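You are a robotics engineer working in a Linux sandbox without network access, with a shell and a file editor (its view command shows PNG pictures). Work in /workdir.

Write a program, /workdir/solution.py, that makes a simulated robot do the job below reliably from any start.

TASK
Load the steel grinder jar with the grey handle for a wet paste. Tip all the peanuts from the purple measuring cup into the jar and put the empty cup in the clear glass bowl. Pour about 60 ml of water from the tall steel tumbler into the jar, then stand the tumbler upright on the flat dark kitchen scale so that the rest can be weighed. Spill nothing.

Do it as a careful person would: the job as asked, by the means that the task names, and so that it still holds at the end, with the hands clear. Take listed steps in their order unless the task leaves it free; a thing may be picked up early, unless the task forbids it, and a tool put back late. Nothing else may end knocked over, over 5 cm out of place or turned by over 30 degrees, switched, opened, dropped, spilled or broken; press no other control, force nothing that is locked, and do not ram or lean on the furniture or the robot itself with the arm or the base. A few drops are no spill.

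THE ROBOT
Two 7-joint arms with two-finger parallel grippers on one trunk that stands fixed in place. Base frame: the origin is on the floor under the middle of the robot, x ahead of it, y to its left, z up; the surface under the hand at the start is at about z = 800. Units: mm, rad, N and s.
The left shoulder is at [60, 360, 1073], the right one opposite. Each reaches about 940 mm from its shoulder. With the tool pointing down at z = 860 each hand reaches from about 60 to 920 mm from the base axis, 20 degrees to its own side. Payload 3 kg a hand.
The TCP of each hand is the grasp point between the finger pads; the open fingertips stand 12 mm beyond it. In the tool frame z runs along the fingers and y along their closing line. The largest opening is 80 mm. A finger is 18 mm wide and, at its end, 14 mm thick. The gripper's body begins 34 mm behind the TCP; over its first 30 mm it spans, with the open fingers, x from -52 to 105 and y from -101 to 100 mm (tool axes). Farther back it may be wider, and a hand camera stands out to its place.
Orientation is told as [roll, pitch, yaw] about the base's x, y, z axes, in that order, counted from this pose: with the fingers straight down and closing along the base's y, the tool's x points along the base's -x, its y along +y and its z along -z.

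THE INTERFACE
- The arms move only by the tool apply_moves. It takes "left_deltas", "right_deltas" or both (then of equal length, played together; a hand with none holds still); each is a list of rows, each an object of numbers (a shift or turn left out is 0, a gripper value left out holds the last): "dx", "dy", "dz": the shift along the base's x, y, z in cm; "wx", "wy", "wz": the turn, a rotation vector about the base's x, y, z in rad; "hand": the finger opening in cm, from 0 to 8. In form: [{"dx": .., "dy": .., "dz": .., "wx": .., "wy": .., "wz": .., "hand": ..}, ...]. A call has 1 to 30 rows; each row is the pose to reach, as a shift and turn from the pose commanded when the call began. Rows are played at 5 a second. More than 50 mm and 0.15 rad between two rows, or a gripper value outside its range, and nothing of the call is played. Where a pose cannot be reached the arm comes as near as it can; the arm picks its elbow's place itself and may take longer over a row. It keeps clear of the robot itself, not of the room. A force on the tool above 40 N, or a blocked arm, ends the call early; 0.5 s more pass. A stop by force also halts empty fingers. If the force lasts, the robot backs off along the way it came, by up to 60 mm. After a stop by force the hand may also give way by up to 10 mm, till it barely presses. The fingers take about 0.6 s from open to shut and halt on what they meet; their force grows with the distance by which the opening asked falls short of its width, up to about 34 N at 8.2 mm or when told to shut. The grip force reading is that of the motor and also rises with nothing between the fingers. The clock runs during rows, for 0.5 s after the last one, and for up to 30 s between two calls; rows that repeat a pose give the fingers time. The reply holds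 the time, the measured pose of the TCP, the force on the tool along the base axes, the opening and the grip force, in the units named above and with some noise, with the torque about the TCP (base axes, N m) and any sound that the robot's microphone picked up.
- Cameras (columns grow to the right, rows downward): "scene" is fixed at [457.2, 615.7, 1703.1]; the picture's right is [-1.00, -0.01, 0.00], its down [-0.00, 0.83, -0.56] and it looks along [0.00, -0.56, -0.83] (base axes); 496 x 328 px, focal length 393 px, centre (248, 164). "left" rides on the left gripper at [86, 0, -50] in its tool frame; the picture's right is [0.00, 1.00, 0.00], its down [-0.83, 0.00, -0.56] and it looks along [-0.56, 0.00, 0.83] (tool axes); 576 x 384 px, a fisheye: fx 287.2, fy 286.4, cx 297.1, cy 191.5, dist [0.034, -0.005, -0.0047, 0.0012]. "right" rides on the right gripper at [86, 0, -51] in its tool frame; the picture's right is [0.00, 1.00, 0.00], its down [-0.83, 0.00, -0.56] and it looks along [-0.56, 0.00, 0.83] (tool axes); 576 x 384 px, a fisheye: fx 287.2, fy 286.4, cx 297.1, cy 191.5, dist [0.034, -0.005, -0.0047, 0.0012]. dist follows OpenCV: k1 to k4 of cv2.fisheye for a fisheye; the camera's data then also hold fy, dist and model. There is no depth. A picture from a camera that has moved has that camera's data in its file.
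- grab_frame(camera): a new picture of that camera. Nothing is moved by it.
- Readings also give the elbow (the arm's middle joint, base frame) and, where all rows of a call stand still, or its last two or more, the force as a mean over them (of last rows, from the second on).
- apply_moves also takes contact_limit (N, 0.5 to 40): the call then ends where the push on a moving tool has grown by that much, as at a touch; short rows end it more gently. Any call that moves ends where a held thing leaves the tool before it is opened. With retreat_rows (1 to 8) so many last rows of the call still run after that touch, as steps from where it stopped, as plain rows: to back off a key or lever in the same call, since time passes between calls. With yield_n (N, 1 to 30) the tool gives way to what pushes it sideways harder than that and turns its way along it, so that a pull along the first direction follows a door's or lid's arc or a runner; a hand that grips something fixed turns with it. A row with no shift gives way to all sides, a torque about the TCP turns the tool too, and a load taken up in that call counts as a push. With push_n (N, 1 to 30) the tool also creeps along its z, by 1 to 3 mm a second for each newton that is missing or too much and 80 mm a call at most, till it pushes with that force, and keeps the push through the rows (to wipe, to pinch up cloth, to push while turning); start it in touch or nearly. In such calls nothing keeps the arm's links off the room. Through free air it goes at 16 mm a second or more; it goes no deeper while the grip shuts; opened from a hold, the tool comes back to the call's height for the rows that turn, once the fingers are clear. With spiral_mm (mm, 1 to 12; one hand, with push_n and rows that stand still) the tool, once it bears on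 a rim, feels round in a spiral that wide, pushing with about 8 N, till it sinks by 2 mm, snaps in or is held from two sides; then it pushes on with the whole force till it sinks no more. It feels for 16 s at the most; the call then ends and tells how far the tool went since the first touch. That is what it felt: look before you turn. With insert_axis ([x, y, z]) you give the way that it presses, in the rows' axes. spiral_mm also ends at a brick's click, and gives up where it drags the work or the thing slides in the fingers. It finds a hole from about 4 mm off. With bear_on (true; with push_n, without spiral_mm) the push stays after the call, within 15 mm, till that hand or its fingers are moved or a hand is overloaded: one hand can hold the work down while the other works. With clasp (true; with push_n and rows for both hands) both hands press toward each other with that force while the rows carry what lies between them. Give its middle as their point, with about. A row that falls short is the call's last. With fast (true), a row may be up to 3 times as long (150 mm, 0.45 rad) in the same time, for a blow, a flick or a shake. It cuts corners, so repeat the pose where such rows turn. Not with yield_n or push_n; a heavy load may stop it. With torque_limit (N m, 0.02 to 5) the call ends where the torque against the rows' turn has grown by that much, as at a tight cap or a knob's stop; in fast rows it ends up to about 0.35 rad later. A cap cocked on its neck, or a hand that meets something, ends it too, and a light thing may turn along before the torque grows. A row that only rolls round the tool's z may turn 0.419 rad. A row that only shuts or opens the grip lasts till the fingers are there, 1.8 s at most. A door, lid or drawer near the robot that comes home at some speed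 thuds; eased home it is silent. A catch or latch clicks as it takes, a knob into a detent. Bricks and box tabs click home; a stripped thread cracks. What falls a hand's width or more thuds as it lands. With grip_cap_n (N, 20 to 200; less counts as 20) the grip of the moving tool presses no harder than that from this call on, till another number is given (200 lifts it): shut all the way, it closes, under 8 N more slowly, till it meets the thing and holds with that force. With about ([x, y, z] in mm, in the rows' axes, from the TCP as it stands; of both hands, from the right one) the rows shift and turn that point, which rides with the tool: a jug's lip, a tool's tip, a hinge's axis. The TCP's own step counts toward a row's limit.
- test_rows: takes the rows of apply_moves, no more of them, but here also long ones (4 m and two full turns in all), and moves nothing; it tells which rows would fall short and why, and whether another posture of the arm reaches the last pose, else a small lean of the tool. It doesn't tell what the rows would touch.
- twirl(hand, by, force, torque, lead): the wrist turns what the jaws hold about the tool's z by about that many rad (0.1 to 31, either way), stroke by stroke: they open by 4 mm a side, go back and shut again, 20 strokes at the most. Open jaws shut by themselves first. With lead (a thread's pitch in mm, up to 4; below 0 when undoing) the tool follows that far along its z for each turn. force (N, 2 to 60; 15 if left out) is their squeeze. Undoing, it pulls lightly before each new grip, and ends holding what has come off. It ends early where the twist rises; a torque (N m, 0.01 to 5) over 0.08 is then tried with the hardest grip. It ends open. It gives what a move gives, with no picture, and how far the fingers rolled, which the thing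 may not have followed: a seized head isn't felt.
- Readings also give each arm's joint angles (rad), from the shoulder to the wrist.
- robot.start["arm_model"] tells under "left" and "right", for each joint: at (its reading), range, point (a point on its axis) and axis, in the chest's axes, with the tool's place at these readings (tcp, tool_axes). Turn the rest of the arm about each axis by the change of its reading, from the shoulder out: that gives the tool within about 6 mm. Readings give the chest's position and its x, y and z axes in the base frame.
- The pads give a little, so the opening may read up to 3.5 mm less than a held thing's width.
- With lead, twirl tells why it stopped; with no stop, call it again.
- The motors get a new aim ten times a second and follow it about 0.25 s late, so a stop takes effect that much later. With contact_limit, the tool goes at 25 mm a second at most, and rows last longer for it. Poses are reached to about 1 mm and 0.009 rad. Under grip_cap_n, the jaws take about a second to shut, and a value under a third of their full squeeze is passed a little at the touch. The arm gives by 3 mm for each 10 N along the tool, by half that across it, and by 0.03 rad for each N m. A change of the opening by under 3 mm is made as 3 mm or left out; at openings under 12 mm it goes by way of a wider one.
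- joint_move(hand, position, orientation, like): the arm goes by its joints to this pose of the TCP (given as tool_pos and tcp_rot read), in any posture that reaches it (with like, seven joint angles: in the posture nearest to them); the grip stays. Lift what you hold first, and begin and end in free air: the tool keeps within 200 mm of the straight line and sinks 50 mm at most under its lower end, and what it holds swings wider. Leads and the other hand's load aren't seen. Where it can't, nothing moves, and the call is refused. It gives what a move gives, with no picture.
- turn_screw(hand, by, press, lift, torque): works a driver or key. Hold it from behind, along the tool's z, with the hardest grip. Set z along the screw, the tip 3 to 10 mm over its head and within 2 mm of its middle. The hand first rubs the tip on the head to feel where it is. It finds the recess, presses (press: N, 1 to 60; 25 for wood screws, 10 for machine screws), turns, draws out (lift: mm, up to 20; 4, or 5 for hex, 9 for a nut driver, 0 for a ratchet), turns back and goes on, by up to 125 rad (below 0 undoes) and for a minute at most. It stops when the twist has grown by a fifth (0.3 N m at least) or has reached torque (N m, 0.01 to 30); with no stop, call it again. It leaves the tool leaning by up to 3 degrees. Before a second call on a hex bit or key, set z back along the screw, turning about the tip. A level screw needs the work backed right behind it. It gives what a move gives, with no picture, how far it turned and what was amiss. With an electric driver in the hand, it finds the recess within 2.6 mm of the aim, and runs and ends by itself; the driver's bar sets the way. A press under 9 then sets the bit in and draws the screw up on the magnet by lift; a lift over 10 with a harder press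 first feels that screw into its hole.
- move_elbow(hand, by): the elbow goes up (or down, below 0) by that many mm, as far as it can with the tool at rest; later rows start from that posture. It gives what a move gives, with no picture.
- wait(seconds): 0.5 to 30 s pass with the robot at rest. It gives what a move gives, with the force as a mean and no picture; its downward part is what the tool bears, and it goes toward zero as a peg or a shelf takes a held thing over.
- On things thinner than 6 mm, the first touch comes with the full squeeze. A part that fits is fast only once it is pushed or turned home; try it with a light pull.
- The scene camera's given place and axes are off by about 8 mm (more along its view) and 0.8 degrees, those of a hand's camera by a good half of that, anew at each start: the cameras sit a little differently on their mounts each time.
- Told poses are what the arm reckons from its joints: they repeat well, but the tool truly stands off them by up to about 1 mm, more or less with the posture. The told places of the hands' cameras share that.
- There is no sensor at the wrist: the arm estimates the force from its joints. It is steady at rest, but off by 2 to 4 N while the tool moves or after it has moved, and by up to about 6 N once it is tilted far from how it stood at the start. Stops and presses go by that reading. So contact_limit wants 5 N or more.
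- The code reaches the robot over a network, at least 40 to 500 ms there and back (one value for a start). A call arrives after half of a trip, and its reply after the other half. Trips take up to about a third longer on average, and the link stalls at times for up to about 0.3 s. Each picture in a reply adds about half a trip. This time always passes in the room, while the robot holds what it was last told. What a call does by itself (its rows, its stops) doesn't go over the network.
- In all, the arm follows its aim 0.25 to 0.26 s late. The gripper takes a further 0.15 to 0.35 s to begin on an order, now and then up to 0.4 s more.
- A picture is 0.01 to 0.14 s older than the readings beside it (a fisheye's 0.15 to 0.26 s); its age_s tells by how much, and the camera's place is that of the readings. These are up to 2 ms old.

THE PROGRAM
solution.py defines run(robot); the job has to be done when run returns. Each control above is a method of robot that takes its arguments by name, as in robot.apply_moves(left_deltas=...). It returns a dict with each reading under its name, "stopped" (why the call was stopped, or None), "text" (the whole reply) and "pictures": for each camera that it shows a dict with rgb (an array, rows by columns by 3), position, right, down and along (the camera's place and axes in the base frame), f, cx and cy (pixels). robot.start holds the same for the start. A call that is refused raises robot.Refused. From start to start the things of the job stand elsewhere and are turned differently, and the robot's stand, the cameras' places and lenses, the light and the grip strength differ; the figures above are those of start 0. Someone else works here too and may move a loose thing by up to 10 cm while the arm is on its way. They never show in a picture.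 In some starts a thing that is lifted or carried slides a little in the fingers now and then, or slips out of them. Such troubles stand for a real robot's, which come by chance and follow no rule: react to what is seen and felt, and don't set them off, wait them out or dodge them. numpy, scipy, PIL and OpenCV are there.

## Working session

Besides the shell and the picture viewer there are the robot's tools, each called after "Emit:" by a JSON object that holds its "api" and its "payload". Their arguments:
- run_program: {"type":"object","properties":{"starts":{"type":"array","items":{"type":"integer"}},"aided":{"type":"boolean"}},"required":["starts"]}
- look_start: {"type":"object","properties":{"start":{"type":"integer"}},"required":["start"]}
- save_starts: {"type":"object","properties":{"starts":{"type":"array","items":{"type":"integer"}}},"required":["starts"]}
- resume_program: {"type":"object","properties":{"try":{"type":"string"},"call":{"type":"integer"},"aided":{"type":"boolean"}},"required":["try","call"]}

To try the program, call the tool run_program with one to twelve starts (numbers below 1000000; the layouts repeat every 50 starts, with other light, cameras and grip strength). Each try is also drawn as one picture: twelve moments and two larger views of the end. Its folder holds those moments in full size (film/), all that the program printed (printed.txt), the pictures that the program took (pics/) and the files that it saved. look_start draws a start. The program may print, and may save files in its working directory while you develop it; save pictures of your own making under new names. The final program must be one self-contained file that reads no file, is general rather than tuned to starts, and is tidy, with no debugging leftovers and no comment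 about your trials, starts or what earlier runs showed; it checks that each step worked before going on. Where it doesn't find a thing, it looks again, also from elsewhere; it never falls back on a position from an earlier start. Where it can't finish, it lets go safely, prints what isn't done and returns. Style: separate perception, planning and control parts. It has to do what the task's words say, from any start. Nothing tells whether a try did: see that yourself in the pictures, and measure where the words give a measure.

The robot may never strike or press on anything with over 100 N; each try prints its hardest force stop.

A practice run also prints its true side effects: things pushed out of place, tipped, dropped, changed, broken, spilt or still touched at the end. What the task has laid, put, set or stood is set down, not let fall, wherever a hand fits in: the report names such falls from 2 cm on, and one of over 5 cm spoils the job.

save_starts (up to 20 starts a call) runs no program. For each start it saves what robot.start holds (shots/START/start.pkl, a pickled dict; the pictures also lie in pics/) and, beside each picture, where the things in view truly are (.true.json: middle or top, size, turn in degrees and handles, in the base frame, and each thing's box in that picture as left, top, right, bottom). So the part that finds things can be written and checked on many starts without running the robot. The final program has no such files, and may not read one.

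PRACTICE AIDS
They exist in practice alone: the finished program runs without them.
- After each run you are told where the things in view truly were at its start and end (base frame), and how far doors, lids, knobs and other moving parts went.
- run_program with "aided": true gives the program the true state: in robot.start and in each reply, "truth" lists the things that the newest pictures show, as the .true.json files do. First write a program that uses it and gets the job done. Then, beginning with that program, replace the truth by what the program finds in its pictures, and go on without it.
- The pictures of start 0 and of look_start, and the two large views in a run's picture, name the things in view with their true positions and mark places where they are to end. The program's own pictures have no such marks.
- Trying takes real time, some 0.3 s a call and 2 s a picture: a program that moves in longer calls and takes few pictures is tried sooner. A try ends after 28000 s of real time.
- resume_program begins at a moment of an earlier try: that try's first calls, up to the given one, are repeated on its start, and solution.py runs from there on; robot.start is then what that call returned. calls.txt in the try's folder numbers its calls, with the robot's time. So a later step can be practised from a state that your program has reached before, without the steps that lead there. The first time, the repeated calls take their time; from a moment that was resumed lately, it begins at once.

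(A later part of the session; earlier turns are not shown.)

```bash
cd /workdir && cat src/b_perception.py
```

```text
# ======================================================================================
# Perception
# ======================================================================================

WHOLE_TABLE = np.array([(170.0, -720.0), (1030.0, 580.0)])


def blur(image, sigma):
    return cv2.GaussianBlur(np.asarray(image, np.float32), (0, 0), sigma)


def plane_grid(low, high, z, step):
    x, y = np.meshgrid(*(np.arange(a, b + step / 2, step) for a, b in zip(low, high)), indexing="ij")
    return np.stack([x, y, np.full(x.shape, z)], -1)


class View:
    """A picture of a hand's fisheye camera; `mount` corrects the camera's told pose."""

    def __init__(self, picture, tool, opening, mount):
        axes = Rotation.from_matrix(np.transpose([picture[key] for key in ("right", "down", "along")]))
        self.told = twist(np.r_[picture["position"], axes.as_rotvec()])
        self.pose, self.tool = self.told @ twist(mount), tool
        self.focal = np.array([picture["f"], picture["fy"]])
        self.centre = np.array([picture["cx"], picture["cy"]])
        self.distortion = np.r_[picture["dist"][::-1], 1.0]
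        red, green, blue = np.moveaxis(np.asarray(picture["rgb"], np.float32), -1, 0)
        self.grey = (red + green + blue) / 3
        self.purple = np.clip(((blue - green) / (blue + green + 20) - 0.08) / 0.25, 0, 1) * (red > green - 3)
        self.tan = blur((np.minimum(red, green) - blue) / (green + blue + 20), 1.5)
        self.boxes = hand_boxes(opening)
        self.clear = self.past(self.boxes[:5])

    def project(self, points):
        local = (points - self.pose[:3, 3]) @ self.pose[:3, :3]
        off_axis = np.hypot(local[..., 0], local[..., 1]) + 1e-9
        angle = np.minimum(np.arctan2(off_axis, local[..., 2]), 1.5)
        scale = angle * np.polyval(self.distortion, angle ** 2) / off_axis
        return local[..., :2] * scale[..., None] * self.focal + self.centre

    def rays(self, pixels):
        flat = (pixels - self.centre) / self.focal
        angle = radius = np.linalg.norm(flat, axis=-1, keepdims=True) + 1e-9
        for _ in range(4):
            angle = radius / np.polyval(self.distortion, angle ** 2)
        return np.concatenate([flat * np.sin(angle) / radius, np.cos(angle)], -1) @ self.pose[:3, :3].T

    def on_table(self, pixels):
        rays = self.rays(pixels)
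        return self.pose[:2, 3] + rays[:, :2] * (TABLE - self.pose[2, 3]) / rays[:, 2:]

    def sample(self, points, *images):
        pixels = self.project(points).astype(np.float32).reshape(len(points), -1, 2)
        return [cv2.remap(image, pixels, None, cv2.INTER_LINEAR).reshape(points.shape[:-1]) for image in images]

    def past(self, boxes):
        """1 where the picture shows the room, 0 at its border and on these boxes of the hand."""
        rows, columns = self.grey.shape
        pixels = np.stack(np.meshgrid(np.arange(1.5, columns, 4), np.arange(1.5, rows, 4)), -1)
        origin = (self.pose[:3, 3] - self.tool[:3, 3]) @ self.tool[:3, :3]
        rays = self.rays(pixels) @ self.tool[:3, :3] + 1e-12
        clear = np.linalg.norm(pixels - self.centre, axis=-1) < 1.06 * self.focal[0]
        for box in boxes:
            reach = (box[:, None, None] - origin) / rays
            clear &= np.maximum(reach.min(0).max(-1), 0) > reach.max(0).min(-1)
        clear[[0, -1]] = clear[:, [0, -1]] = False
        return cv2.resize(clear.astype(np.float32), (columns, rows))

    def with_fingers(self):
        """This view with the fingers left in, for a vessel that shows in front of them."""
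        view = copy(self)
        view.clear = self.past(self.boxes[4:5])
        return view

    def without(self, name, pose):
        """This view without the part that a held vessel covers."""
        view = copy(self)
        view.clear = self.clear.copy()
        radius, height = RIM[name]
        parts = [np.vstack([ring(radius + (5 if name == "cup" else 2.5), height, 36), ring(radius, 0, 36)])]
        if name == "cup":
            parts.append(lattice(range(-100, -10, 20), (-21, 21), (HANDLE_HEIGHT,)))
        for part in parts:
            cv2.fillConvexPoly(view.clear, cv2.convexHull(self.project(apply(pose, part)).astype(np.int32)), 0)
        return view


def table_matches(first, second, reach):
    """Pixels of two views that show the same bits of the table's grain."""
    step, half = 1.4, 14
    grid = plane_grid(*WHOLE_TABLE, TABLE, step)
    grains, usable = [], True
    for view in (first, second):
        grey, clear = view.sample(grid, np.log(view.grey + 10), view.clear)
        grains.append(blur(grey, 0.8) - blur(grey, 4))
        usable &= ndimage.minimum_filter(clear, 2 * half + 9) > 0.9
    far = half + reach
    pairs = []
    for i, j in product(*(range(far, size - far, 16) for size in usable.shape)):
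        if not usable[i, j]:
            continue
        fit = cv2.matchTemplate(grains[1][i - far:i + far + 1, j - far:j + far + 1],
                                grains[0][i - half:i + half + 1, j - half:j + half + 1], cv2.TM_CCOEFF_NORMED)
        u, v = np.unravel_index(fit.argmax(), fit.shape)
        if fit[u, v] > 0.65 and 0 < min(u, v) and max(u, v) < 2 * reach:
            offset = [u + peak_offset(*fit[u - 1:u + 2, v]) - reach, v + peak_offset(*fit[u, v - 1:v + 2]) - reach, 0]
            pairs.append([grid[i, j], grid[i, j] + step * np.array(offset)])
    pairs = np.reshape(pairs, (-1, 2, 3))
    return first.project(pairs[:, 0]), second.project(pairs[:, 1])


def peak_offset(before, top, after):
    return 0.5 * (before - after) / np.minimum(before - 2 * top + after, -1e-9)


def calibrate(views, mount):
    """The mount correction with which the views of one camera agree on the table, or None."""
    spread = np.array([4, 4, 4, 0.008, 0.008, 0.008])

    def misfit(trial, matches):
        for view in views:
            view.pose = view.told @ twist(trial)
        return np.concatenate([(a.on_table(in_a) - b.on_table(in_b)).ravel() for a, b, (in_a, in_b) in matches]
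                              + [0.3 * trial / spread])

    for reach in (16, 4):
        matches = [(a, b, table_matches(a, b, reach)) for a, b in combinations(views, 2)]
        fit = least_squares(misfit, mount, x_scale=spread, loss="soft_l1", f_scale=0.3, args=(matches,))
        mount = fit.x
    return mount if np.sum(np.abs(misfit(mount, matches)) < 0.7) > 100 else None


def box_depth(x, y, half_x, half_y):
    return np.minimum(half_x - np.abs(x), half_y - np.abs(y))


def appearance(name, view, grid, step):
    """Maps, over a level plane, of the traits that mark a thing, and of how well they are seen."""
    offset = grid - view.pose[:3, 3]
    height = max(-offset[0, 0, 2], 1.0)
    pixel_size = (offset ** 2).sum(-1) / (height * view.focal[0])
    image = view.purple if name == "cup" else view.grey
    plane, clear = view.sample(grid, blur(image, min(0.35 * step * view.focal[0] / height, 2.5)), view.clear)
    steep = np.linalg.norm(offset, axis=-1) < 2.5 * height
    weight = ndimage.minimum_filter(clear, 5) * np.clip((3.6 - pixel_size) / 1.5, 0, 2) * steep

    def relative(values):
        return values / max(np.percentile(values[weight > 0], 70) if weight.any() else 0, 0.1)

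    if name == "cup":
        return [plane], weight
    if name == "scale":
        grain = blur(np.abs(blur(plane, 0.5) - blur(plane, 1.2)), 1.0)
        return [np.clip(1.7 - 4.5 * relative(grain), 0, 1)], weight
    slope_x, slope_y = np.gradient(np.log(plane + 25))
    slope = slope_x + 1j * slope_y
    edge_direction = ndimage.gaussian_filter(slope ** 2, 0.8) / (blur(np.abs(slope) ** 2, 0.8) + 0.06 ** 2)
    return [edge_direction, np.clip(2 * relative(plane) - 1.3, 0, 1)], weight


def template(name, around, yaw):
    """Regions around a turned thing, each with a trait and the factor by which it speaks for the thing."""
    x, y, _ = np.moveaxis(around @ turn_z(yaw)[:3, :3], -1, 0)
    radius = np.hypot(x, y)
    if name == "scale":
        depth = box_depth(x, y, *SCALE_HALF)
        printed = np.maximum(box_depth(x + 83, y + 15, 16, 48), box_depth(x - 92, y, 6, 23))
        return [((depth > 7) & (depth < 28) & (printed < -6), 0, 1),
                ((depth < 1) & (depth > -18) | (printed > 0), 0, -1)]
    if name == "cup":
        depth = np.maximum(RIM[name][0] - radius, box_depth(x + 58, y, 38, handle_half_width(x)))
        return [((depth > 0) & (depth < 4.5), 0, 1), ((depth < -3) & (depth > -10), 0, -0.8)]
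    regions = [(np.abs(radius - RIM[name][0]) < 1.6, 0, np.exp(-2j * (np.arctan2(y, x) + yaw)))]
    if name == "tumbler":
        regions.append(((radius > 18) & (radius < 32), 1, -0.8))
    return regions


def search(name, views, area, yaws):
    """The pose within an area that fits a standing thing best, its score and its share in view."""
    step, size, level = {"cup": (2.0, 55, 33), "scale": (3.0, 56, SCALE_HEIGHT), "tumbler": (1.5, 50, 94),
                         "jar": (1.5, 42, 102), "bowl": (2.0, 52, 87)}[name]
    grid = plane_grid(area[0] - size * step, area[1] + size * step, TABLE + level, step)
    traits, weights = map(np.array, zip(*(appearance(name, view, grid, step) for view in views)))
    seen = np.minimum(weights.sum(0), 1)
    traits = (traits * weights[:, None]).sum(0) / np.maximum(weights.sum(0), 1)
    around = plane_grid([-size * step] * 2, [size * step] * 2, 0, step)
    best = None, -np.inf, 0
    for yaw in yaws:
        score, shares = 0, []
        for region, trait, factor in template(name, around, yaw):
            share = signal.correlate(seen, region / region.sum(), "valid", "fft")
            total = signal.correlate(traits[trait], np.conj(factor) * region / region.sum(), "valid", "fft")
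            score += total.real / (share + 0.02 if shares else np.maximum(0.75 * share + 0.25, 0.5))
            shares.append(share)
        peak = np.unravel_index(score.argmax(), score.shape)
        if score[peak] > best[1]:
            best = standing(*grid[size:, size:][peak][:2], yaw), score[peak], shares[0][peak]
    return best


def rim_contour(radius, z, count=90):
    return ring(radius, z, count), ring(1, 0, count)


def cup_contour():
    angle = np.arange(-130, 131, 5) * DEG
    spout = np.abs(angle) < 30 * DEG
    facing = np.where(spout, np.sign(angle) * 30 * DEG, angle)
    radius = RIM["cup"][0] / np.cos(np.where(spout, 30 * DEG - np.abs(angle), 0))
    rows = [(r * np.cos(a), r * np.sin(a), 34.3, np.cos(f), np.sin(f), 0) for r, a, f in zip(radius, angle, facing)]
    rows += [(x, side * handle_half_width(x), 32.5, -0.07, side, 0) for x, side in product(range(-84, -26, 3), (-1, 1))]
    rows += [(x, y, 32.5, -1, 0, 0) for x, y in product((-43.3, -96.2), range(-5, 6, 2))]
    return np.hsplit(np.array(rows), 2)


CONTOUR = {"cup": cup_contour(), "tumbler": rim_contour(34.3, 94.4, 240),
           "jar": rim_contour(*RIM["jar"]), "bowl": rim_contour(*RIM["bowl"])}


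def edge_profiles(view, image, points, normals, reach):
    """The image's slope across a contour, and which of the contour's points are in the clear."""
    offsets = np.linspace(-reach, reach, 41)
    profile, clear = view.sample(points[:, None] + offsets[:, None] * normals[:, None], image, view.clear)
    return ndimage.gaussian_filter1d(profile, max(1, 8 / reach), order=1), offsets, clear[:, 8:-8].min(1) > 0.9


def strongest(response, offsets):
    peak = response[:, 1:-1].argmax(1) + 1
    around = np.take_along_axis(response, peak[:, None] + [-1, 0, 1], 1).T
    return offsets[peak] + np.clip(peak_offset(*around), -1, 1) * (offsets[1] - offsets[0])


def edge_rays(name, view, pose, reach):
    """Rays to the edges that a view shows near a thing's contour."""
    points, normals = CONTOUR[name]
    places, across = apply(pose, points), normals @ pose[:3, :3].T
    image = {"cup": -view.purple, "tumbler": -1 / (view.grey + 25)}.get(name, np.sqrt(view.grey))
    response, offsets, seen = edge_profiles(view, image, places, across, reach)
    if name == "tumbler":
        response = ndimage.gaussian_filter1d(response, 2.5, axis=0, mode="wrap")
    elif name != "cup":
        response = ndimage.gaussian_filter1d(np.abs(response), 35 / reach)
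    rays = places + strongest(response, offsets)[:, None] * across - view.pose[:3, 3]
    seen &= -rays @ pose[:3, 2] > 0.5 * np.linalg.norm(rays, axis=1)
    return np.stack(np.broadcast_arrays(points, normals, view.pose[:3, 3], rays))[:, seen]


def refine(name, views, pose_of, spread, reaches):
    """Fit a contour to the edges in the views.

    `pose_of` makes a pose of values that are expected within `spread` of zero. Gives the pose,
    the share of the contour that is in view, and the share of that which lies on an edge.
    """
    spread = np.array(spread, float)

    def misfit(values, points, normals, origins, rays):
        inverse = np.linalg.inv(pose_of(values))
        origins, rays = apply(inverse, origins), rays @ inverse[:3, :3].T
        hits = origins + rays * (points[:, 2:] - origins[:, 2:]) / rays[:, 2:]
        return np.r_[((hits - points) * normals).sum(1), 0.5 * values / spread]

    values = np.zeros(len(spread))
    for reach in reaches:
        edges = np.concatenate([edge_rays(name, view, pose_of(values), reach) for view in views], 1)
        fit = least_squares(misfit, values, x_scale=spread, loss="cauchy", f_scale=reach / 8, args=tuple(edges))
        values = fit.x
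    on_edge = np.abs(fit.fun[:-len(spread)]) < reaches[-1] / 4
    return pose_of(values), len(on_edge) / len(CONTOUR[name][0]), on_edge.sum() / max(len(on_edge), 1)


def jar_with_handle(views, jar):
    """The jar turned toward the pale bar that is the top of its handle, if that shows."""
    yaws = np.arange(0, 360, 3) * DEG
    points = apply(jar @ turn_z(yaws), lattice(range(64, 101, 4), (-14.5, -6, 6, 14.5), (110,)))
    total = count = 0
    for view in views:
        grey, clear = view.sample(points.reshape(len(yaws), -1, 4, 3), np.log(view.grey + 25), view.clear)
        seen = clear.min(-1) > 0.9
        contrast = grey[..., 1:3].min(-1) - grey[..., ::3].max(-1)
        total += (np.clip(contrast, -0.1, 0.3) * seen).sum(1)
        count += seen.sum(1)
    score = total / (count + 5)
    return jar @ turn_z(yaws[score.argmax()]) if score.max() > 0.08 else None


def standing_fit(name, views, coarse):
    if name not in CONTOUR:
        return coarse
    spread = (5, 5, 0.1 if name == "cup" else 1e-4)
    return refine(name, views, lambda v: coarse @ shift(*v[:2]) @ turn_z(v[2]), spread, (9, 6, 5))[0]


def yaw_range(name, middle, most):
    return middle + np.arange(-most, most + 1, 6) * DEG if name in ("cup", "scale") else [middle]


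def locate(name, views, last=None):
    """The pose of a standing thing, sought around where it last was or else anywhere, or None."""
    area = WHOLE_TABLE if last is None else last[:2, 3] + [[-130], [130]]
    pose, score, _ = search(name, views, area, yaw_range(name, 0, 180))
    DBG.append((name,'locate',score))
    if score < (0.5 if name == "cup" else 0.58):
        return None
    pose = standing_fit(name, views, pose)
    return jar_with_handle(views, pose) if name == "jar" else pose


def confirm(name, view, last):
    """The thing's pose if it shows about where it last was, else None; and whether it is gone."""
    pose, score, seen = search(name, [view], last[:2, 3] + [[-9], [9]], yaw_range(name, heading(last), 6))
    DBG.append((name,'confirm',score,seen))
    if score < 0.45:
        return None, seen > 0.6 and score < 0.35
    return standing_fit(name, [view], pose), False


def held_pose(name, view, expected):
    """The pose of a vessel that may have slid between the pads, or None if it does not show."""
    view = view.with_fingers()
    in_tool = np.linalg.inv(view.tool) @ expected
    spread = (5, 1, 5, 0.1 if name == "cup" else 1e-4, 0.02 if name == "cup" else 1e-4)

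    def pose_of(values):
        return view.tool @ shift(*values[:3]) @ turn_y(values[3]) @ in_tool @ turn_z(values[4])

    for reaches in ((4, 2.5, 2.5), (14, 9, 6, 4, 2.5)):
        pose, seen, fits = refine(name, [view], pose_of, spread, reaches)
        DBG.append((seen,fits))
        if seen > 0.4 and fits > 0.65:
            return pose
    return None


def water_disc(view, tumbler, pitches):
    """The tumbler's pose and the water's level in it, from the pale disc of the surface.

    The disc's size tells the level, and its place within the rim how far the tumbler leans.
    """
    height = RIM["tumbler"][1]
    outward = ring(1, 0, 120)
    image = -np.log(view.grey + 10)

    def pitched(pitch):
        return tumbler @ shift(z=height) @ turn_y(pitch) @ shift(z=-height)

    def edges(level, pitch, reach):
        pose = pitched(pitch)
        points = outward * inner_radius(level)
        points[:, 2] = level - points @ pose[2, :3] / pose[2, 2]
        response, offsets, seen = edge_profiles(view, image, apply(pose, points), outward @ pose[:3, :3].T, reach)
        to_camera = (np.linalg.inv(pose) @ view.pose)[:3, 3] - points
        at_rim = points + to_camera * (height - points[:, 2:]) / to_camera[:, 2:]
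        seen &= np.hypot(at_rim[:, 0], at_rim[:, 1]) < inner_radius(height) - 3
        return response[seen], offsets, outward[seen], to_camera[:, 2].mean()

    def support(guess):
        response = edges(*guess, 3.0)[0]
        return np.clip(response[:, 13:28].max(1), 0, 0.04).sum() / max(len(response), 50)

    level, pitch = max(product(np.arange(8.0, 86.0, 2.5), pitches), key=support)
    for reach in (3.0, 2.0, 2.0, 2.0):
        response, offsets, normals, depth = edges(level, pitch, reach)
        if len(normals) < 30:
            return None
        found = strongest(response, offsets)
        fit = least_squares(lambda x: normals[:, :2] @ x[:2] + x[2] - found, np.zeros(3), loss="cauchy", f_scale=0.2)
        pitch -= fit.x[0] / max(height - level, 15)
        level = np.clip(level + fit.x[2] / (WALL_SLOPE + inner_radius(level) / depth), 4, 90)
    DBG.append(np.mean(np.abs(fit.fun) < 0.4))
    return (pitched(pitch), level) if np.mean(np.abs(fit.fun) < 0.4) > 0.6 else None


def measure_water(view, tumbler):
    """The pose of the held, upright tumbler and the volume of its water, or None."""
    for pitches in (np.arange(-14, 15, 2) * DEG, [0.0]):
        tumbler = held_pose("tumbler", view, tumbler)
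        disc = None if tumbler is None else water_disc(view.with_fingers(), tumbler, pitches)
        if disc is None:
            return None
        tumbler, level = disc
    return tumbler, water_volume(level)


def peanuts_show(view, cup):
    """Whether anything of a peanut's colour and of some size is seen within the cup's rim."""
    disc = plane_grid((-26, -26), (26, 26), RIM["cup"][1], 1.0)
    tan = view.sample(apply(cup, disc), view.tan)[0]
    DBG.append(np.sum((tan > 0.02) & (np.hypot(disc[..., 0], disc[..., 1]) < 25)))
    return np.sum((tan > 0.02) & (np.hypot(disc[..., 0], disc[..., 1]) < 25)) > 12


def cup_shows_in(view, bowl):
    floor = plane_grid((-70, -70), (70, 70), 35.0, 2.0)
    purple = view.sample(apply(bowl, floor), view.purple)[0]
    return 4 * purple[np.hypot(floor[..., 0], floor[..., 1]) < 70].sum() > 1500
DBG=[]
```

```bash
cd /workdir && cat src/c_planning.py
```

```text
# ======================================================================================
# Planning
# ======================================================================================

CARRY_HEIGHT = TABLE + 140.0  # of a vessel's foot: above everything that it passes over
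DISH_TOP = TABLE + 60.0  # the arm stays over dishes that take no part in the job,
APPLIANCE_TOP = TABLE + 195.0  # and over the appliances at the back of the counter
FULL_TILT = {"cup": 120 * DEG, "tumbler": 80 * DEG}
REGRASP_COST = 3.0
STRETCHED = 0.47  # elbow angle of the straight arm


class Chain:
    """Kinematics of one arm, for many postures at once."""

    def __init__(self, model, chest):
        self.reference = np.array(model["at"])
        self.low, self.high = np.array(model["range"]).T
        self.points = apply(chest, np.array(model["point"]))
        axes = np.array(model["axis"]) @ chest[:3, :3].T
        self.axes = axes / np.linalg.norm(axes, axis=1, keepdims=True)
        self.skew = np.array([np.cross(np.eye(3), axis) for axis in self.axes])
        tool_turn = Rotation.from_matrix(np.array(model["tool_axes"]).T).as_rotvec()
        self.tool = chest @ twist(np.r_[model["tcp"], tool_turn])
        self.shoulder = self.points[0]
        self.side = np.sign(self.shoulder[1])
        self.rest_pose = shift(330, 620 * self.side, TABLE + 420) @ turn_z(np.pi + 0.75 * self.side) @ leaning(0)
        self.rest = self.solve(self.rest_pose[None])[0][0]

    def forward(self, q):
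        """Tool poses, and points on and directions of the joint axes."""
        angle = (q - self.reference)[..., None, None]
        turns = np.eye(3) + np.sin(angle) * self.skew + (1 - np.cos(angle)) * (self.skew @ self.skew)
        links = np.tile(np.eye(4), (len(q), 7, 1, 1))
        links[..., :3, :3] = turns
        links[..., :3, 3] = self.points - np.einsum("njab,jb->nja", turns, self.points)
        for j in range(1, 7):
            links[:, j] = links[:, j - 1] @ links[:, j]
        points = np.einsum("njab,jb->nja", links[..., :3, :3], self.points) + links[..., :3, 3]
        axes = np.einsum("njab,jb->nja", links[..., :3, :3], self.axes)
        return links[:, 6] @ self.tool, points, axes

    def step(self, q, goals):
        """The least change of the joints toward the goals, as the robot itself makes it."""
        tool, points, axes = self.forward(q)
        turn = Rotation.from_matrix(goals[:, :3, :3] @ tool[:, :3, :3].transpose(0, 2, 1)).as_rotvec()
        error = np.hstack([(goals[:, :3, 3] - tool[:, :3, 3]) / 1000, turn])
        columns = np.concatenate([np.cross(axes, tool[:, None, :3, 3] - points) / 1000, axes], 2)
        normal = columns.transpose(0, 2, 1) @ columns + 5e-5 * np.eye(6)
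        change = (columns @ np.linalg.solve(normal, error[..., None]))[..., 0]
        change /= np.maximum(1, np.abs(change).max(1, keepdims=True) / 0.5)
        return q + change, np.linalg.norm(error * [1000, 1000, 1000, 200, 200, 200], axis=1)

    def wrist_turn(self, poses):
        """About where the last joint stands when the tool has the heading of these poses."""
        reach = poses[..., :2, 3] - self.shoulder[:2]
        turn = self.side * (heading(poses) - np.arctan2(reach[..., 1], reach[..., 0]))
        middle = (self.low[6] + self.high[6]) / 2
        return middle + wrap(turn - middle)

    def solve(self, goals, swing=0.0):
        """Postures with the elbow up, and swung aside, that reach the goals, and their misses."""
        reach = goals[:, :2, 3] - self.shoulder[:2]
        q = np.tile([0.0, 0.3, 0.0, 1.9, 0.0, 1.0, 0.0], (len(goals), 1))
        q[:, 0] = -self.side * np.arctan2(reach[:, 1], reach[:, 0]) - swing
        q[:, 2] = swing
        q[:, 6] = self.wrist_turn(goals)
        for _ in range(16):
            q, miss = self.step(np.clip(q, self.low, self.high), goals)
        return q, miss

    def spheres(self, q):
        """Centres and radii of spheres that cover the wrist, the forearm and the elbow."""
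        tool, points, axes = self.forward(q)
        tcp, along = tool[:, :3, 3], tool[:, :3, 2]
        elbow, wrist, across = points[:, 3], points[:, 5], axes[:, 5]
        centres = [tcp - 135 * along, tcp - 185 * along, tcp - 235 * along, wrist,
                   wrist + 70 * across, wrist - 70 * across,
                   0.7 * wrist + 0.3 * elbow, 0.35 * wrist + 0.65 * elbow, elbow]
        return np.stack(centres, 1), np.array([50.0, 52, 52, 62, 52, 52, 75, 70, 95])


def shortfall(value, least, ample):
    """A cost that is 0 from `ample` on, rises to 1 at `least`, and is infinite below that."""
    return np.where(value < least, np.inf, np.clip((ample - value) / (ample - least), 0, 1) ** 2)


def cylinder_gap(points, centre, radius, top):
    out = np.linalg.norm(points[..., :2] - centre, axis=-1) - radius
    up = points[..., 2] - top
    return np.hypot(np.maximum(out, 0), np.maximum(up, 0)) + np.minimum(np.maximum(out, up), 0)


def surface_points(things, without):
    return np.vstack([apply(pose, SURFACE[name]) for name, pose in things.items()
                      if name not in without])


def least_gap(poses, points, gap_of, within):
    """For each pose the least gap between the points and a shape that rides on the pose."""
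    flat = poses.reshape(-1, 4, 4)
    near = np.linalg.norm(points - flat[:, None, :3, 3], axis=-1) < within
    gaps = np.full(near.shape, 60.0)
    gaps[near] = gap_of(apply(np.linalg.inv(flat), points)[near].T.astype(np.float32))
    return gaps.min(1).reshape(poses.shape[:-2])


def hand_gap(tools, opening, points):
    boxes = hand_boxes(opening).astype(np.float32)

    def gap_of(local):
        return np.sqrt(np.min([((local - np.clip(local, low, high)) ** 2).sum(0)
                               for low, high in boxes[..., None]], 0))

    over_table = apply(tools, box_corners(boxes).reshape(-1, 3))[..., 2].min(-1) - TABLE
    return np.minimum(least_gap(tools, points, gap_of, 190), 2 * over_table - 10)


def vessel_gap(name, poses, points):
    radius, height = RIM[name]

    def gap_of(local):
        out = np.maximum(np.hypot(local[0], local[1]) - radius, 0)
        return np.hypot(out, local[2] - np.clip(local[2], 0, height))

    return least_gap(poses, points, gap_of, height + 70)


def raised(poses, height=CARRY_HEIGHT):
    """A vessel upright at a height, over where these poses have it."""
    return shift(poses[..., 0, 3], poses[..., 1, 3], height) @ turn_z(heading(poses))


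def straight(starts, ends, count):
    """Poses from start to end (the start left out) that keep the end's orientation."""
    share = np.linspace(0, 1, count + 1)[1:, None]
    path = np.repeat(ends[..., None, :, :], count, -3)
    path[..., :3, 3] += (1 - share) * (starts - ends)[..., None, :3, 3]
    return path


def timed_rows(poses, step, turn):
    """The rows of as many calls as a path needs; each call starts and ends gently."""
    spans = [max(np.linalg.norm(move) / step, np.linalg.norm(angle) / turn, 1e-6)
             for move, angle in map(difference, poses, poses[1:])]
    marks = np.r_[0, np.cumsum(spans)]
    calls = int(np.ceil(marks[-1] / 27))
    count = int(np.ceil(marks[-1] / calls)) + 2
    speed = np.minimum(np.minimum(np.arange(1, count + 1), np.arange(count, 0, -1)), 3)
    for call in range(calls):
        places = np.interp((call + np.cumsum(speed) / speed.sum()) * marks[-1] / calls, marks, range(len(poses)))
        firsts = np.minimum(places.astype(int), len(spans) - 1)
        yield [blend(poses[k], poses[k + 1], place - k) for k, place in zip(firsts, places)]


def survey_poses(side, ahead, aside):
    """Tool poses that show one half of the table from different sides and heights."""
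    return [shift(x + ahead, side * (y + aside), TABLE + z) @ turn_z(side * yaw * DEG) @ leaning(lean * DEG)
            for x, y, z, yaw, lean in [(650, 170, 320, 250, 28), (520, 270, 340, 180, 24), (520, 130, 170, 95, 34)]]


def differ(name, a, b, by):
    """Whether two poses of a thing lie more than so many mm apart, in any way that matters."""
    marks = np.array({"cup": [(28, 0, 35), (-50, 0, 31)], "tumbler": [(0, 0, 0), (0, 0, 94)],
                      "jar": [(0, 0, 0), (60, 0, 0)]}.get(name, [(0, 0, 0)]), float)
    return np.linalg.norm(apply(a, marks) - apply(b, marks), axis=1).max() > by


def righting(name, vessel):
    """Poses that turn a vessel upright about the lowest point of its rim, and raise it."""
    turn = Rotation.align_vectors([0, 0, 1], vessel[:3, 2])[0].as_rotvec()
    rim = apply(vessel, ring(*RIM[name], 72))
    lip = rim[rim[:, 2].argmin()]
    path = np.array([shift(*lip) @ twist(np.r_[0, 0, 0, share * turn]) @ shift(*-lip) @ vessel
                     for share in np.linspace(0, 1, 9)])
    lowest = apply(path, np.vstack([ring(*RIM[name], 24), ring(RIM[name][0], 0, 24)]))[..., 2].min(1)
    return [*(shift(z=np.maximum(CARRY_HEIGHT - 20 - lowest, 0)) @ path), raised(path[-1])]


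def tilt_that_keeps(volume):
    tilts = np.arange(88, 4, -1) * DEG
    return np.interp(volume, [water_kept(tilt) for tilt in tilts], tilts)


def pour_poses(name, jar, way, tilts):
    """Poses of a vessel that is tilted with its lip over the jar.

    A way holds the direction of the pour, the place of the lip on the rim, and extra height.
    """
    radius, height = RIM[name]
    direction, lip, extra = np.moveaxis(np.asarray(way, float), -1, 0)[..., None]
    before_middle = {"cup": 8.0, "tumbler": 20.0}[name]
    overhang = RIM["jar"][0] + 2 - before_middle
    sine, cosine = np.maximum(np.sin(tilts), 1e-3), np.maximum(np.cos(tilts), 0)
    over_rim = np.minimum((overhang * cosine + 9) / np.where(cosine > 0, sine, 1), height * cosine + 14)
    return (shift(jar[0, 3], jar[1, 3], TABLE + RIM["jar"][1] + 2 + over_rim + extra)
            @ turn_z(direction) @ shift(-before_middle) @ turn_y(tilts)
            @ shift(-radius, 0, -height) @ turn_z(-lip))


@dataclass(eq=False)
class Grip:
    pose: np.ndarray  # of the tool, in the vessel's frame
    width: float  # of the vessel between the pads
    cost: float = 0.0
    pours: bool = True  # the others only serve to turn the vessel on the table

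    @property
    def opening(self):
        return min(80.0, self.width + 22)


@dataclass
class Options:
    """Alternatives for one step: the vessel's path from carrying height on, and a cost."""
    paths: np.ndarray
    costs: np.ndarray
    ways: np.ndarray

    def best(self, count=None, costs=None):
        costs = self.costs if costs is None else costs
        keep = np.argsort(costs)[:np.isfinite(costs).sum()][:count]
        return Options(self.paths[keep], self.costs[keep], self.ways[keep])


@dataclass
class Route:
    """How a held vessel is brought to a step, and the step itself."""
    cost: float
    transit: np.ndarray
    path: np.ndarray
    way: np.ndarray
    posture: np.ndarray  # at the end of the transit


@dataclass
class Pick:
    cost: float
    side: str
    vessel: np.ndarray
    grip: Grip
    posture: np.ndarray  # with the hand at carrying height over the vessel


def handle_grip(lean, back, cost, pours):
    pose = shift(-back, 0, HANDLE_HEIGHT - 1) @ leaning(lean * DEG)
    return Grip(pose, 2 * handle_half_width(10 - back), cost, pours)


def body_grip(lean, yaw):
    pose = shift(z=27) @ turn_z(yaw * DEG) @ leaning(lean * DEG)
    return Grip(pose, 57.0, 0.3 + abs(np.sin(yaw * DEG)), False)


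GRIPS = {
    "cup": [handle_grip(lean, back, cost, True) for lean, back, cost in
            [(44, 56, 0), (44, 76, 0.5), (35, 58, 0.1), (35, 76, 0.5), (27, 78, 0.8)]]
    + [handle_grip(lean, back, back / 100, False) for lean, back in product((18, 4, -10), (46, 78))]
    + [body_grip(lean, yaw) for lean, yaw in product((25, 5), (-20, 0, 20, 160, 180, 200))],
    "tumbler": [Grip(shift(-2, 0, 83) @ leaning(33 * DEG), 70.5)]}


def pour_options(name, grip, things):
    ways = lattice(np.arange(0, 360, 15) * DEG, np.arange(-40, 41, 20) * DEG, [0])
    tilts = np.linspace(0, FULL_TILT[name], 13)
    points = surface_points(things, [name, "scale"])
    costs = np.full(len(ways), np.inf)
    for extra in (0, 8, 16):
        todo = np.flatnonzero(costs > extra / 12)
        trial = ways[todo] * [1, 1, 0] + [0, 0, extra]
        poses = pour_poses(name, things["jar"], trial, tilts)
        cost = (extra / 12 + shortfall(vessel_gap(name, poses, points).min(1), 5.5, 7.5)
                + 1.5 * shortfall(hand_gap(poses @ grip.pose, grip.width, points).min(1), 5, 16))
        better = cost < costs[todo]
        costs[todo[better]], ways[todo[better]] = cost[better], trial[better]
    costs += (ways[:, 1] / {"cup": 40 * DEG, "tumbler": 20 * DEG}[name]) ** 2
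    poses = pour_poses(name, things["jar"], ways, tilts)
    return Options(np.concatenate([raised(poses[:, :1]), poses], 1), costs, ways).best()


def set_down_options(name, grip, things, ends, costs):
    """Options that lower a vessel straight down to one of the given poses."""
    tops = raised(ends)
    above = shift(z=CARRY_HEIGHT - ends[:, 2, 3]) @ ends
    halfway = np.array([blend(top, end, 0.5) for top, end in zip(tops, above)]).reshape(-1, 4, 4)
    paths = np.concatenate([np.stack([tops, halfway, above], 1), straight(above, ends, 5)], 1)
    gaps = hand_gap(paths[:, -3:] @ grip.pose, grip.opening, surface_points(things, [name])).min(1)
    return Options(paths, costs + 1.5 * shortfall(gaps, 4, 16), ends).best()


def goal_options(name, grip, things):
    """The tumbler stands on the pan; the cup is set into the bowl on the front of its foot."""
    yaws = np.arange(0, 360, 15) * DEG
    if name == "tumbler":
        pan = things["scale"] @ shift(PAN_OFFSET, 0, SCALE_HEIGHT)
        return set_down_options(name, grip, things, pan @ turn_z(yaws), np.zeros(len(yaws)))
    yaw, dip = lattice(yaws, np.arange(18, 43, 4) * DEG, [0]).T[:2]
    ends = things["bowl"] @ turn_z(yaw) @ shift(43, 0, BOWL_FLOOR) @ turn_y(dip) @ shift(-CUP_FOOT)
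    return set_down_options(name, grip, things, ends, 0.5 * (dip / (30 * DEG)) ** 2)


def table_places(name, things):
    """Poses, turned any way, that are clear of the other things at the vessel's own place."""
    yaws = turn_z(np.arange(0, 360, 20) * DEG)
    places = np.concatenate([things[name] @ shift(-back) @ yaws @ shift(ahead)
                             for back, ahead in ((0, 0), (34, 34), (50, 0))])
    own = apply(places, SURFACE[name])
    others = surface_points(things, [name])
    gaps = np.linalg.norm(own[:, :, None, :2] - others[:, :2], axis=-1).min((1, 2))
    toward_edge = places[:, 0, 3] < min(things[name][0, 3] - 1, TABLE_FRONT)
    return places[(gaps > 15) & ~toward_edge]


class Planner:
    """Weighs whole motions by playing them on the arm model, among things that stand still."""

    def __init__(self, chains, things):
        self.chains, self.things = chains, dict(things)
        self.resting = {side: chain.spheres(chain.rest[None]) for side, chain in chains.items()}
        self.options = cache(lambda step, name, grip: step(name, grip, self.things))
        self.shortlist = cache(self.shortlist)

    def arm_gap(self, side, q):
        """The least gap between the arm's links and the room or the rest of the robot."""
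        centres, radii = self.chains[side].spheres(q)
        from_jar = centres[..., :2] - self.things["jar"][:2, 3]
        outside = np.stack([35 - from_jar[..., 0], 180 - np.abs(from_jar[..., 1]),
                            centres[..., 2] - APPLIANCE_TOP])
        gaps = np.minimum(centres[..., 2] - DISH_TOP, np.linalg.norm(np.maximum(outside, 0), axis=0))
        for name, pose in self.things.items():
            for x, radius, height in FOOTPRINT[name]:
                middle = pose[:2, 3] + x * pose[:2, 0]
                gaps = np.minimum(gaps, cylinder_gap(centres, middle, radius, TABLE + height))
        for other, chain in self.chains.items():
            column = cylinder_gap(centres, chain.shoulder[:2], 110, chain.shoulder[2] + 60)
            gaps[:, :6] = np.minimum(gaps, column)[:, :6]
            if other != side:
                others, sizes = self.resting[other]
                apart = np.linalg.norm(centres[:, :, None] - others[:, None], axis=-1) - sizes - 30
                gaps = np.minimum(gaps, apart.min(2))
        return (gaps - radii).min(1)

    def play(self, side, q, tools, slack=1.0):
        """Follow a tool path from each posture; gives the last postures and the costs."""
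        chain = self.chains[side]
        q = np.array(np.broadcast_to(q, (len(tools), 7)))
        worst, travel = np.zeros(len(q)), np.zeros(len(q))
        for goals in tools.swapaxes(0, 1):
            live = np.flatnonzero(np.isfinite(worst))
            if not len(live):
                break
            new = q[live]
            for _ in range(3):
                new, miss = chain.step(new, goals[live])
            jump = np.abs(new - q[live])
            margin = np.minimum(new - chain.low, chain.high - new).min(1)
            cost = (shortfall(-miss, -3, -2) + shortfall(-jump[:, :6].max(1), -0.6, -0.25)
                    + 2 * shortfall(margin, 0.02 + 0.08 * slack, 0.35)
                    + 2 * shortfall(new[:, 3] - STRETCHED, 0.1 + 0.2 * slack, 0.75)
                    + 2 * shortfall(self.arm_gap(side, new), 8 * slack, 50))
            worst[live] = np.maximum(worst[live], cost)
            travel[live] += np.linalg.norm(jump, axis=1)
            q[live] = new
        return q, worst + 0.1 * travel

    def fresh_starts(self, side, tools):
        """The best posture from which to follow each tool path, and the cost of doing so."""
        swings = np.repeat([0.0, 0.6, -0.6], len(tools))
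        paths = np.concatenate([tools] * 3)
        postures, miss = self.chains[side].solve(paths[:, 0], swings)
        costs = np.where(miss < 1, 0.2 * np.abs(swings), np.inf)
        costs[miss < 1] += self.play(side, postures[miss < 1], paths[miss < 1], 0.5)[1]
        best = costs.reshape(3, -1).argmin(0) * len(tools) + np.arange(len(tools))
        return postures[best], costs[best]

    def shortlist(self, side, step, name, grip):
        """The options of a step that suit an arm best, and what the best costs at the least."""
        options = self.options(step, name, grip)
        if not len(options.costs):
            return options, np.inf
        costs = options.costs + self.fresh_starts(side, options.paths @ grip.pose)[1]
        return options.best(30, costs), costs.min()

    def transits(self, side, q, start, ends, grip, detour):
        """Upright carries; with a detour the vessel is turned at an easy distance from the shoulder."""
        chain = self.chains[side]
        here, there = start[:2, 3] - chain.shoulder[:2], ends[:, :2, 3] - chain.shoulder[:2]
        sweep = wrap(np.arctan2(there[:, 1], there[:, 0]) - np.arctan2(here[1], here[0]))
        expected = sweep + chain.side * (chain.wrist_turn(ends @ grip.pose) - q[6])
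        turn = expected + wrap(heading(ends) - heading(start) - expected)
        share = np.linspace(0, 1, 21)[1:]
        middle = (here + there) / 2
        if detour:
            middle *= 540 / np.linalg.norm(middle, axis=1, keepdims=True)
        knots = (0, 0.25, 0.75, 1) if detour else (0, 0.5, 0.5, 1)
        weights = [np.interp(share, knots, w)[:, None] for w in ((1, 0, 0, 0), (0, 1, 1, 0), (0, 0, 0, 1))]
        place = (chain.shoulder[:2] + weights[0] * here + weights[1] * middle[:, None]
                 + weights[2] * there[:, None])
        turned = np.interp(share, knots, (0, 0.05, 0.95, 1)) if detour else share
        return (shift(place[..., 0], place[..., 1], CARRY_HEIGHT)
                @ turn_z(heading(start) + turn[:, None] * turned))

    def route(self, side, q, start, grip, options, slack=1.0):
        """The best route to one of the options for a vessel at carrying height, if there is one."""
        if not len(options.costs):
            return None
        transits = np.concatenate([self.transits(side, q, start, options.paths[:, 0], grip, detour)
                                   for detour in (False, True)])
        which = np.tile(np.arange(len(options.costs)), 2)
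        postures, costs = self.play(side, q, transits @ grip.pose, slack)
        costs += options.costs[which] + np.repeat([0, 0.2], len(options.costs))
        live = np.isfinite(costs)
        costs[live] += self.play(side, postures[live], options.paths[which[live], 1:] @ grip.pose, slack)[1]
        k = costs.argmin()
        if not np.isfinite(costs[k]):
            return None
        return Route(costs[k], transits[k], options.paths[which[k]], options.ways[which[k]], postures[k])

    def picks(self, name, places, grips):
        """The feasible ways to pick a vessel up from any of these places."""
        if name == "tumbler":
            places = (places[:, None] @ turn_z(np.arange(0, 360, 15) * DEG)).reshape(-1, 4, 4)
        descents = np.concatenate([raised(places)[:, None], straight(raised(places), places, 5)], 1)
        points = surface_points(self.things, [name])
        found = []
        for grip in grips:
            tools = descents @ grip.pose
            costs = grip.cost + 3 * shortfall(hand_gap(tools[:, 2:], grip.opening, points).min(1), 4, 20)
            clear = np.flatnonzero(np.isfinite(costs))
            for side in self.chains if len(clear) else ():
                found += [Pick(costs[k] + cost, side, places[k], grip, posture)
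                          for k, posture, cost in zip(clear, *self.fresh_starts(side, tools[clear]))
                          if np.isfinite(cost)]
        return sorted(found, key=lambda pick: pick.cost)

    def useful_picks(self, name, places, steps, count):
        """Picks after which the first of the steps can be done, priced with all the steps."""
        def price(pick, costs):
            return pick.cost + costs[0] + sum(min(cost, REGRASP_COST + 2) for cost in costs[1:])

        def estimate(pick):
            return price(pick, [self.shortlist(pick.side, step, name, pick.grip)[1] for step in steps])

        def rehearsed(pick):
            q, start, costs = pick.posture, raised(pick.vessel), []
            for step in steps:
                options = self.shortlist(pick.side, step, name, pick.grip)[0]
                route = self.route(pick.side, q, start, pick.grip, options)
                costs.append(route.cost if route else np.inf)
                if not route:
                    break
                q, start = route.posture, route.path[0]
            return replace(pick, cost=price(pick, costs))

        grips = [grip for grip in GRIPS[name] if grip.pours]
        picks = map(rehearsed, sorted(self.picks(name, places, grips), key=estimate)[:4 * count])
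        feasible = islice((pick for pick in picks if np.isfinite(pick.cost)), count)
        return sorted(feasible, key=lambda pick: pick.cost)

    def regrasp_places(self, name, steps):
        """Places on the table from which the steps can be done, and what they then cost."""
        picks = self.useful_picks(name, table_places(name, self.things), steps, 16)
        return (np.reshape([pick.vessel for pick in picks], (-1, 4, 4)),
                np.array([pick.cost for pick in picks]))

    def best_pick(self, name, steps):
        """How to take a vessel for the steps that are left, and whether only to turn it first."""
        place = self.things[name][None]
        choices = [(pick.cost, pick, False) for pick in self.useful_picks(name, place, steps, 6)]
        if name == "cup" and (not choices or choices[0][0] > REGRASP_COST + 3):
            places = self.regrasp_places(name, steps)
            for pick in self.picks(name, place, GRIPS[name])[:8]:
                options = set_down_options(name, pick.grip, self.things, *places)
                route = self.route(pick.side, pick.posture, raised(pick.vessel), pick.grip, options)
                if route:
                    choices.append((REGRASP_COST + pick.cost + route.cost, pick, True))
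        return min(choices, key=lambda choice: choice[0], default=(np.inf, None, False))[1:]

    def viewpoints(self, side, q, tool):
        """Tool poses above and around this one that the arm can reach with the tool as it is turned."""
        level = shift(*tool[:3, 3]) @ turn_z(heading(tool))
        offsets = [(60, 0, 110), (150, 0, 70), (0, 120, 70), (0, -120, 70), (-100, 0, 70), (0, 0, 60)]
        poses = level @ shift(*np.transpose(offsets)) @ np.linalg.inv(level) @ tool
        return poses[np.isfinite(self.play(side, q, straight(tool, poses, 6), 0.0)[1])]
```

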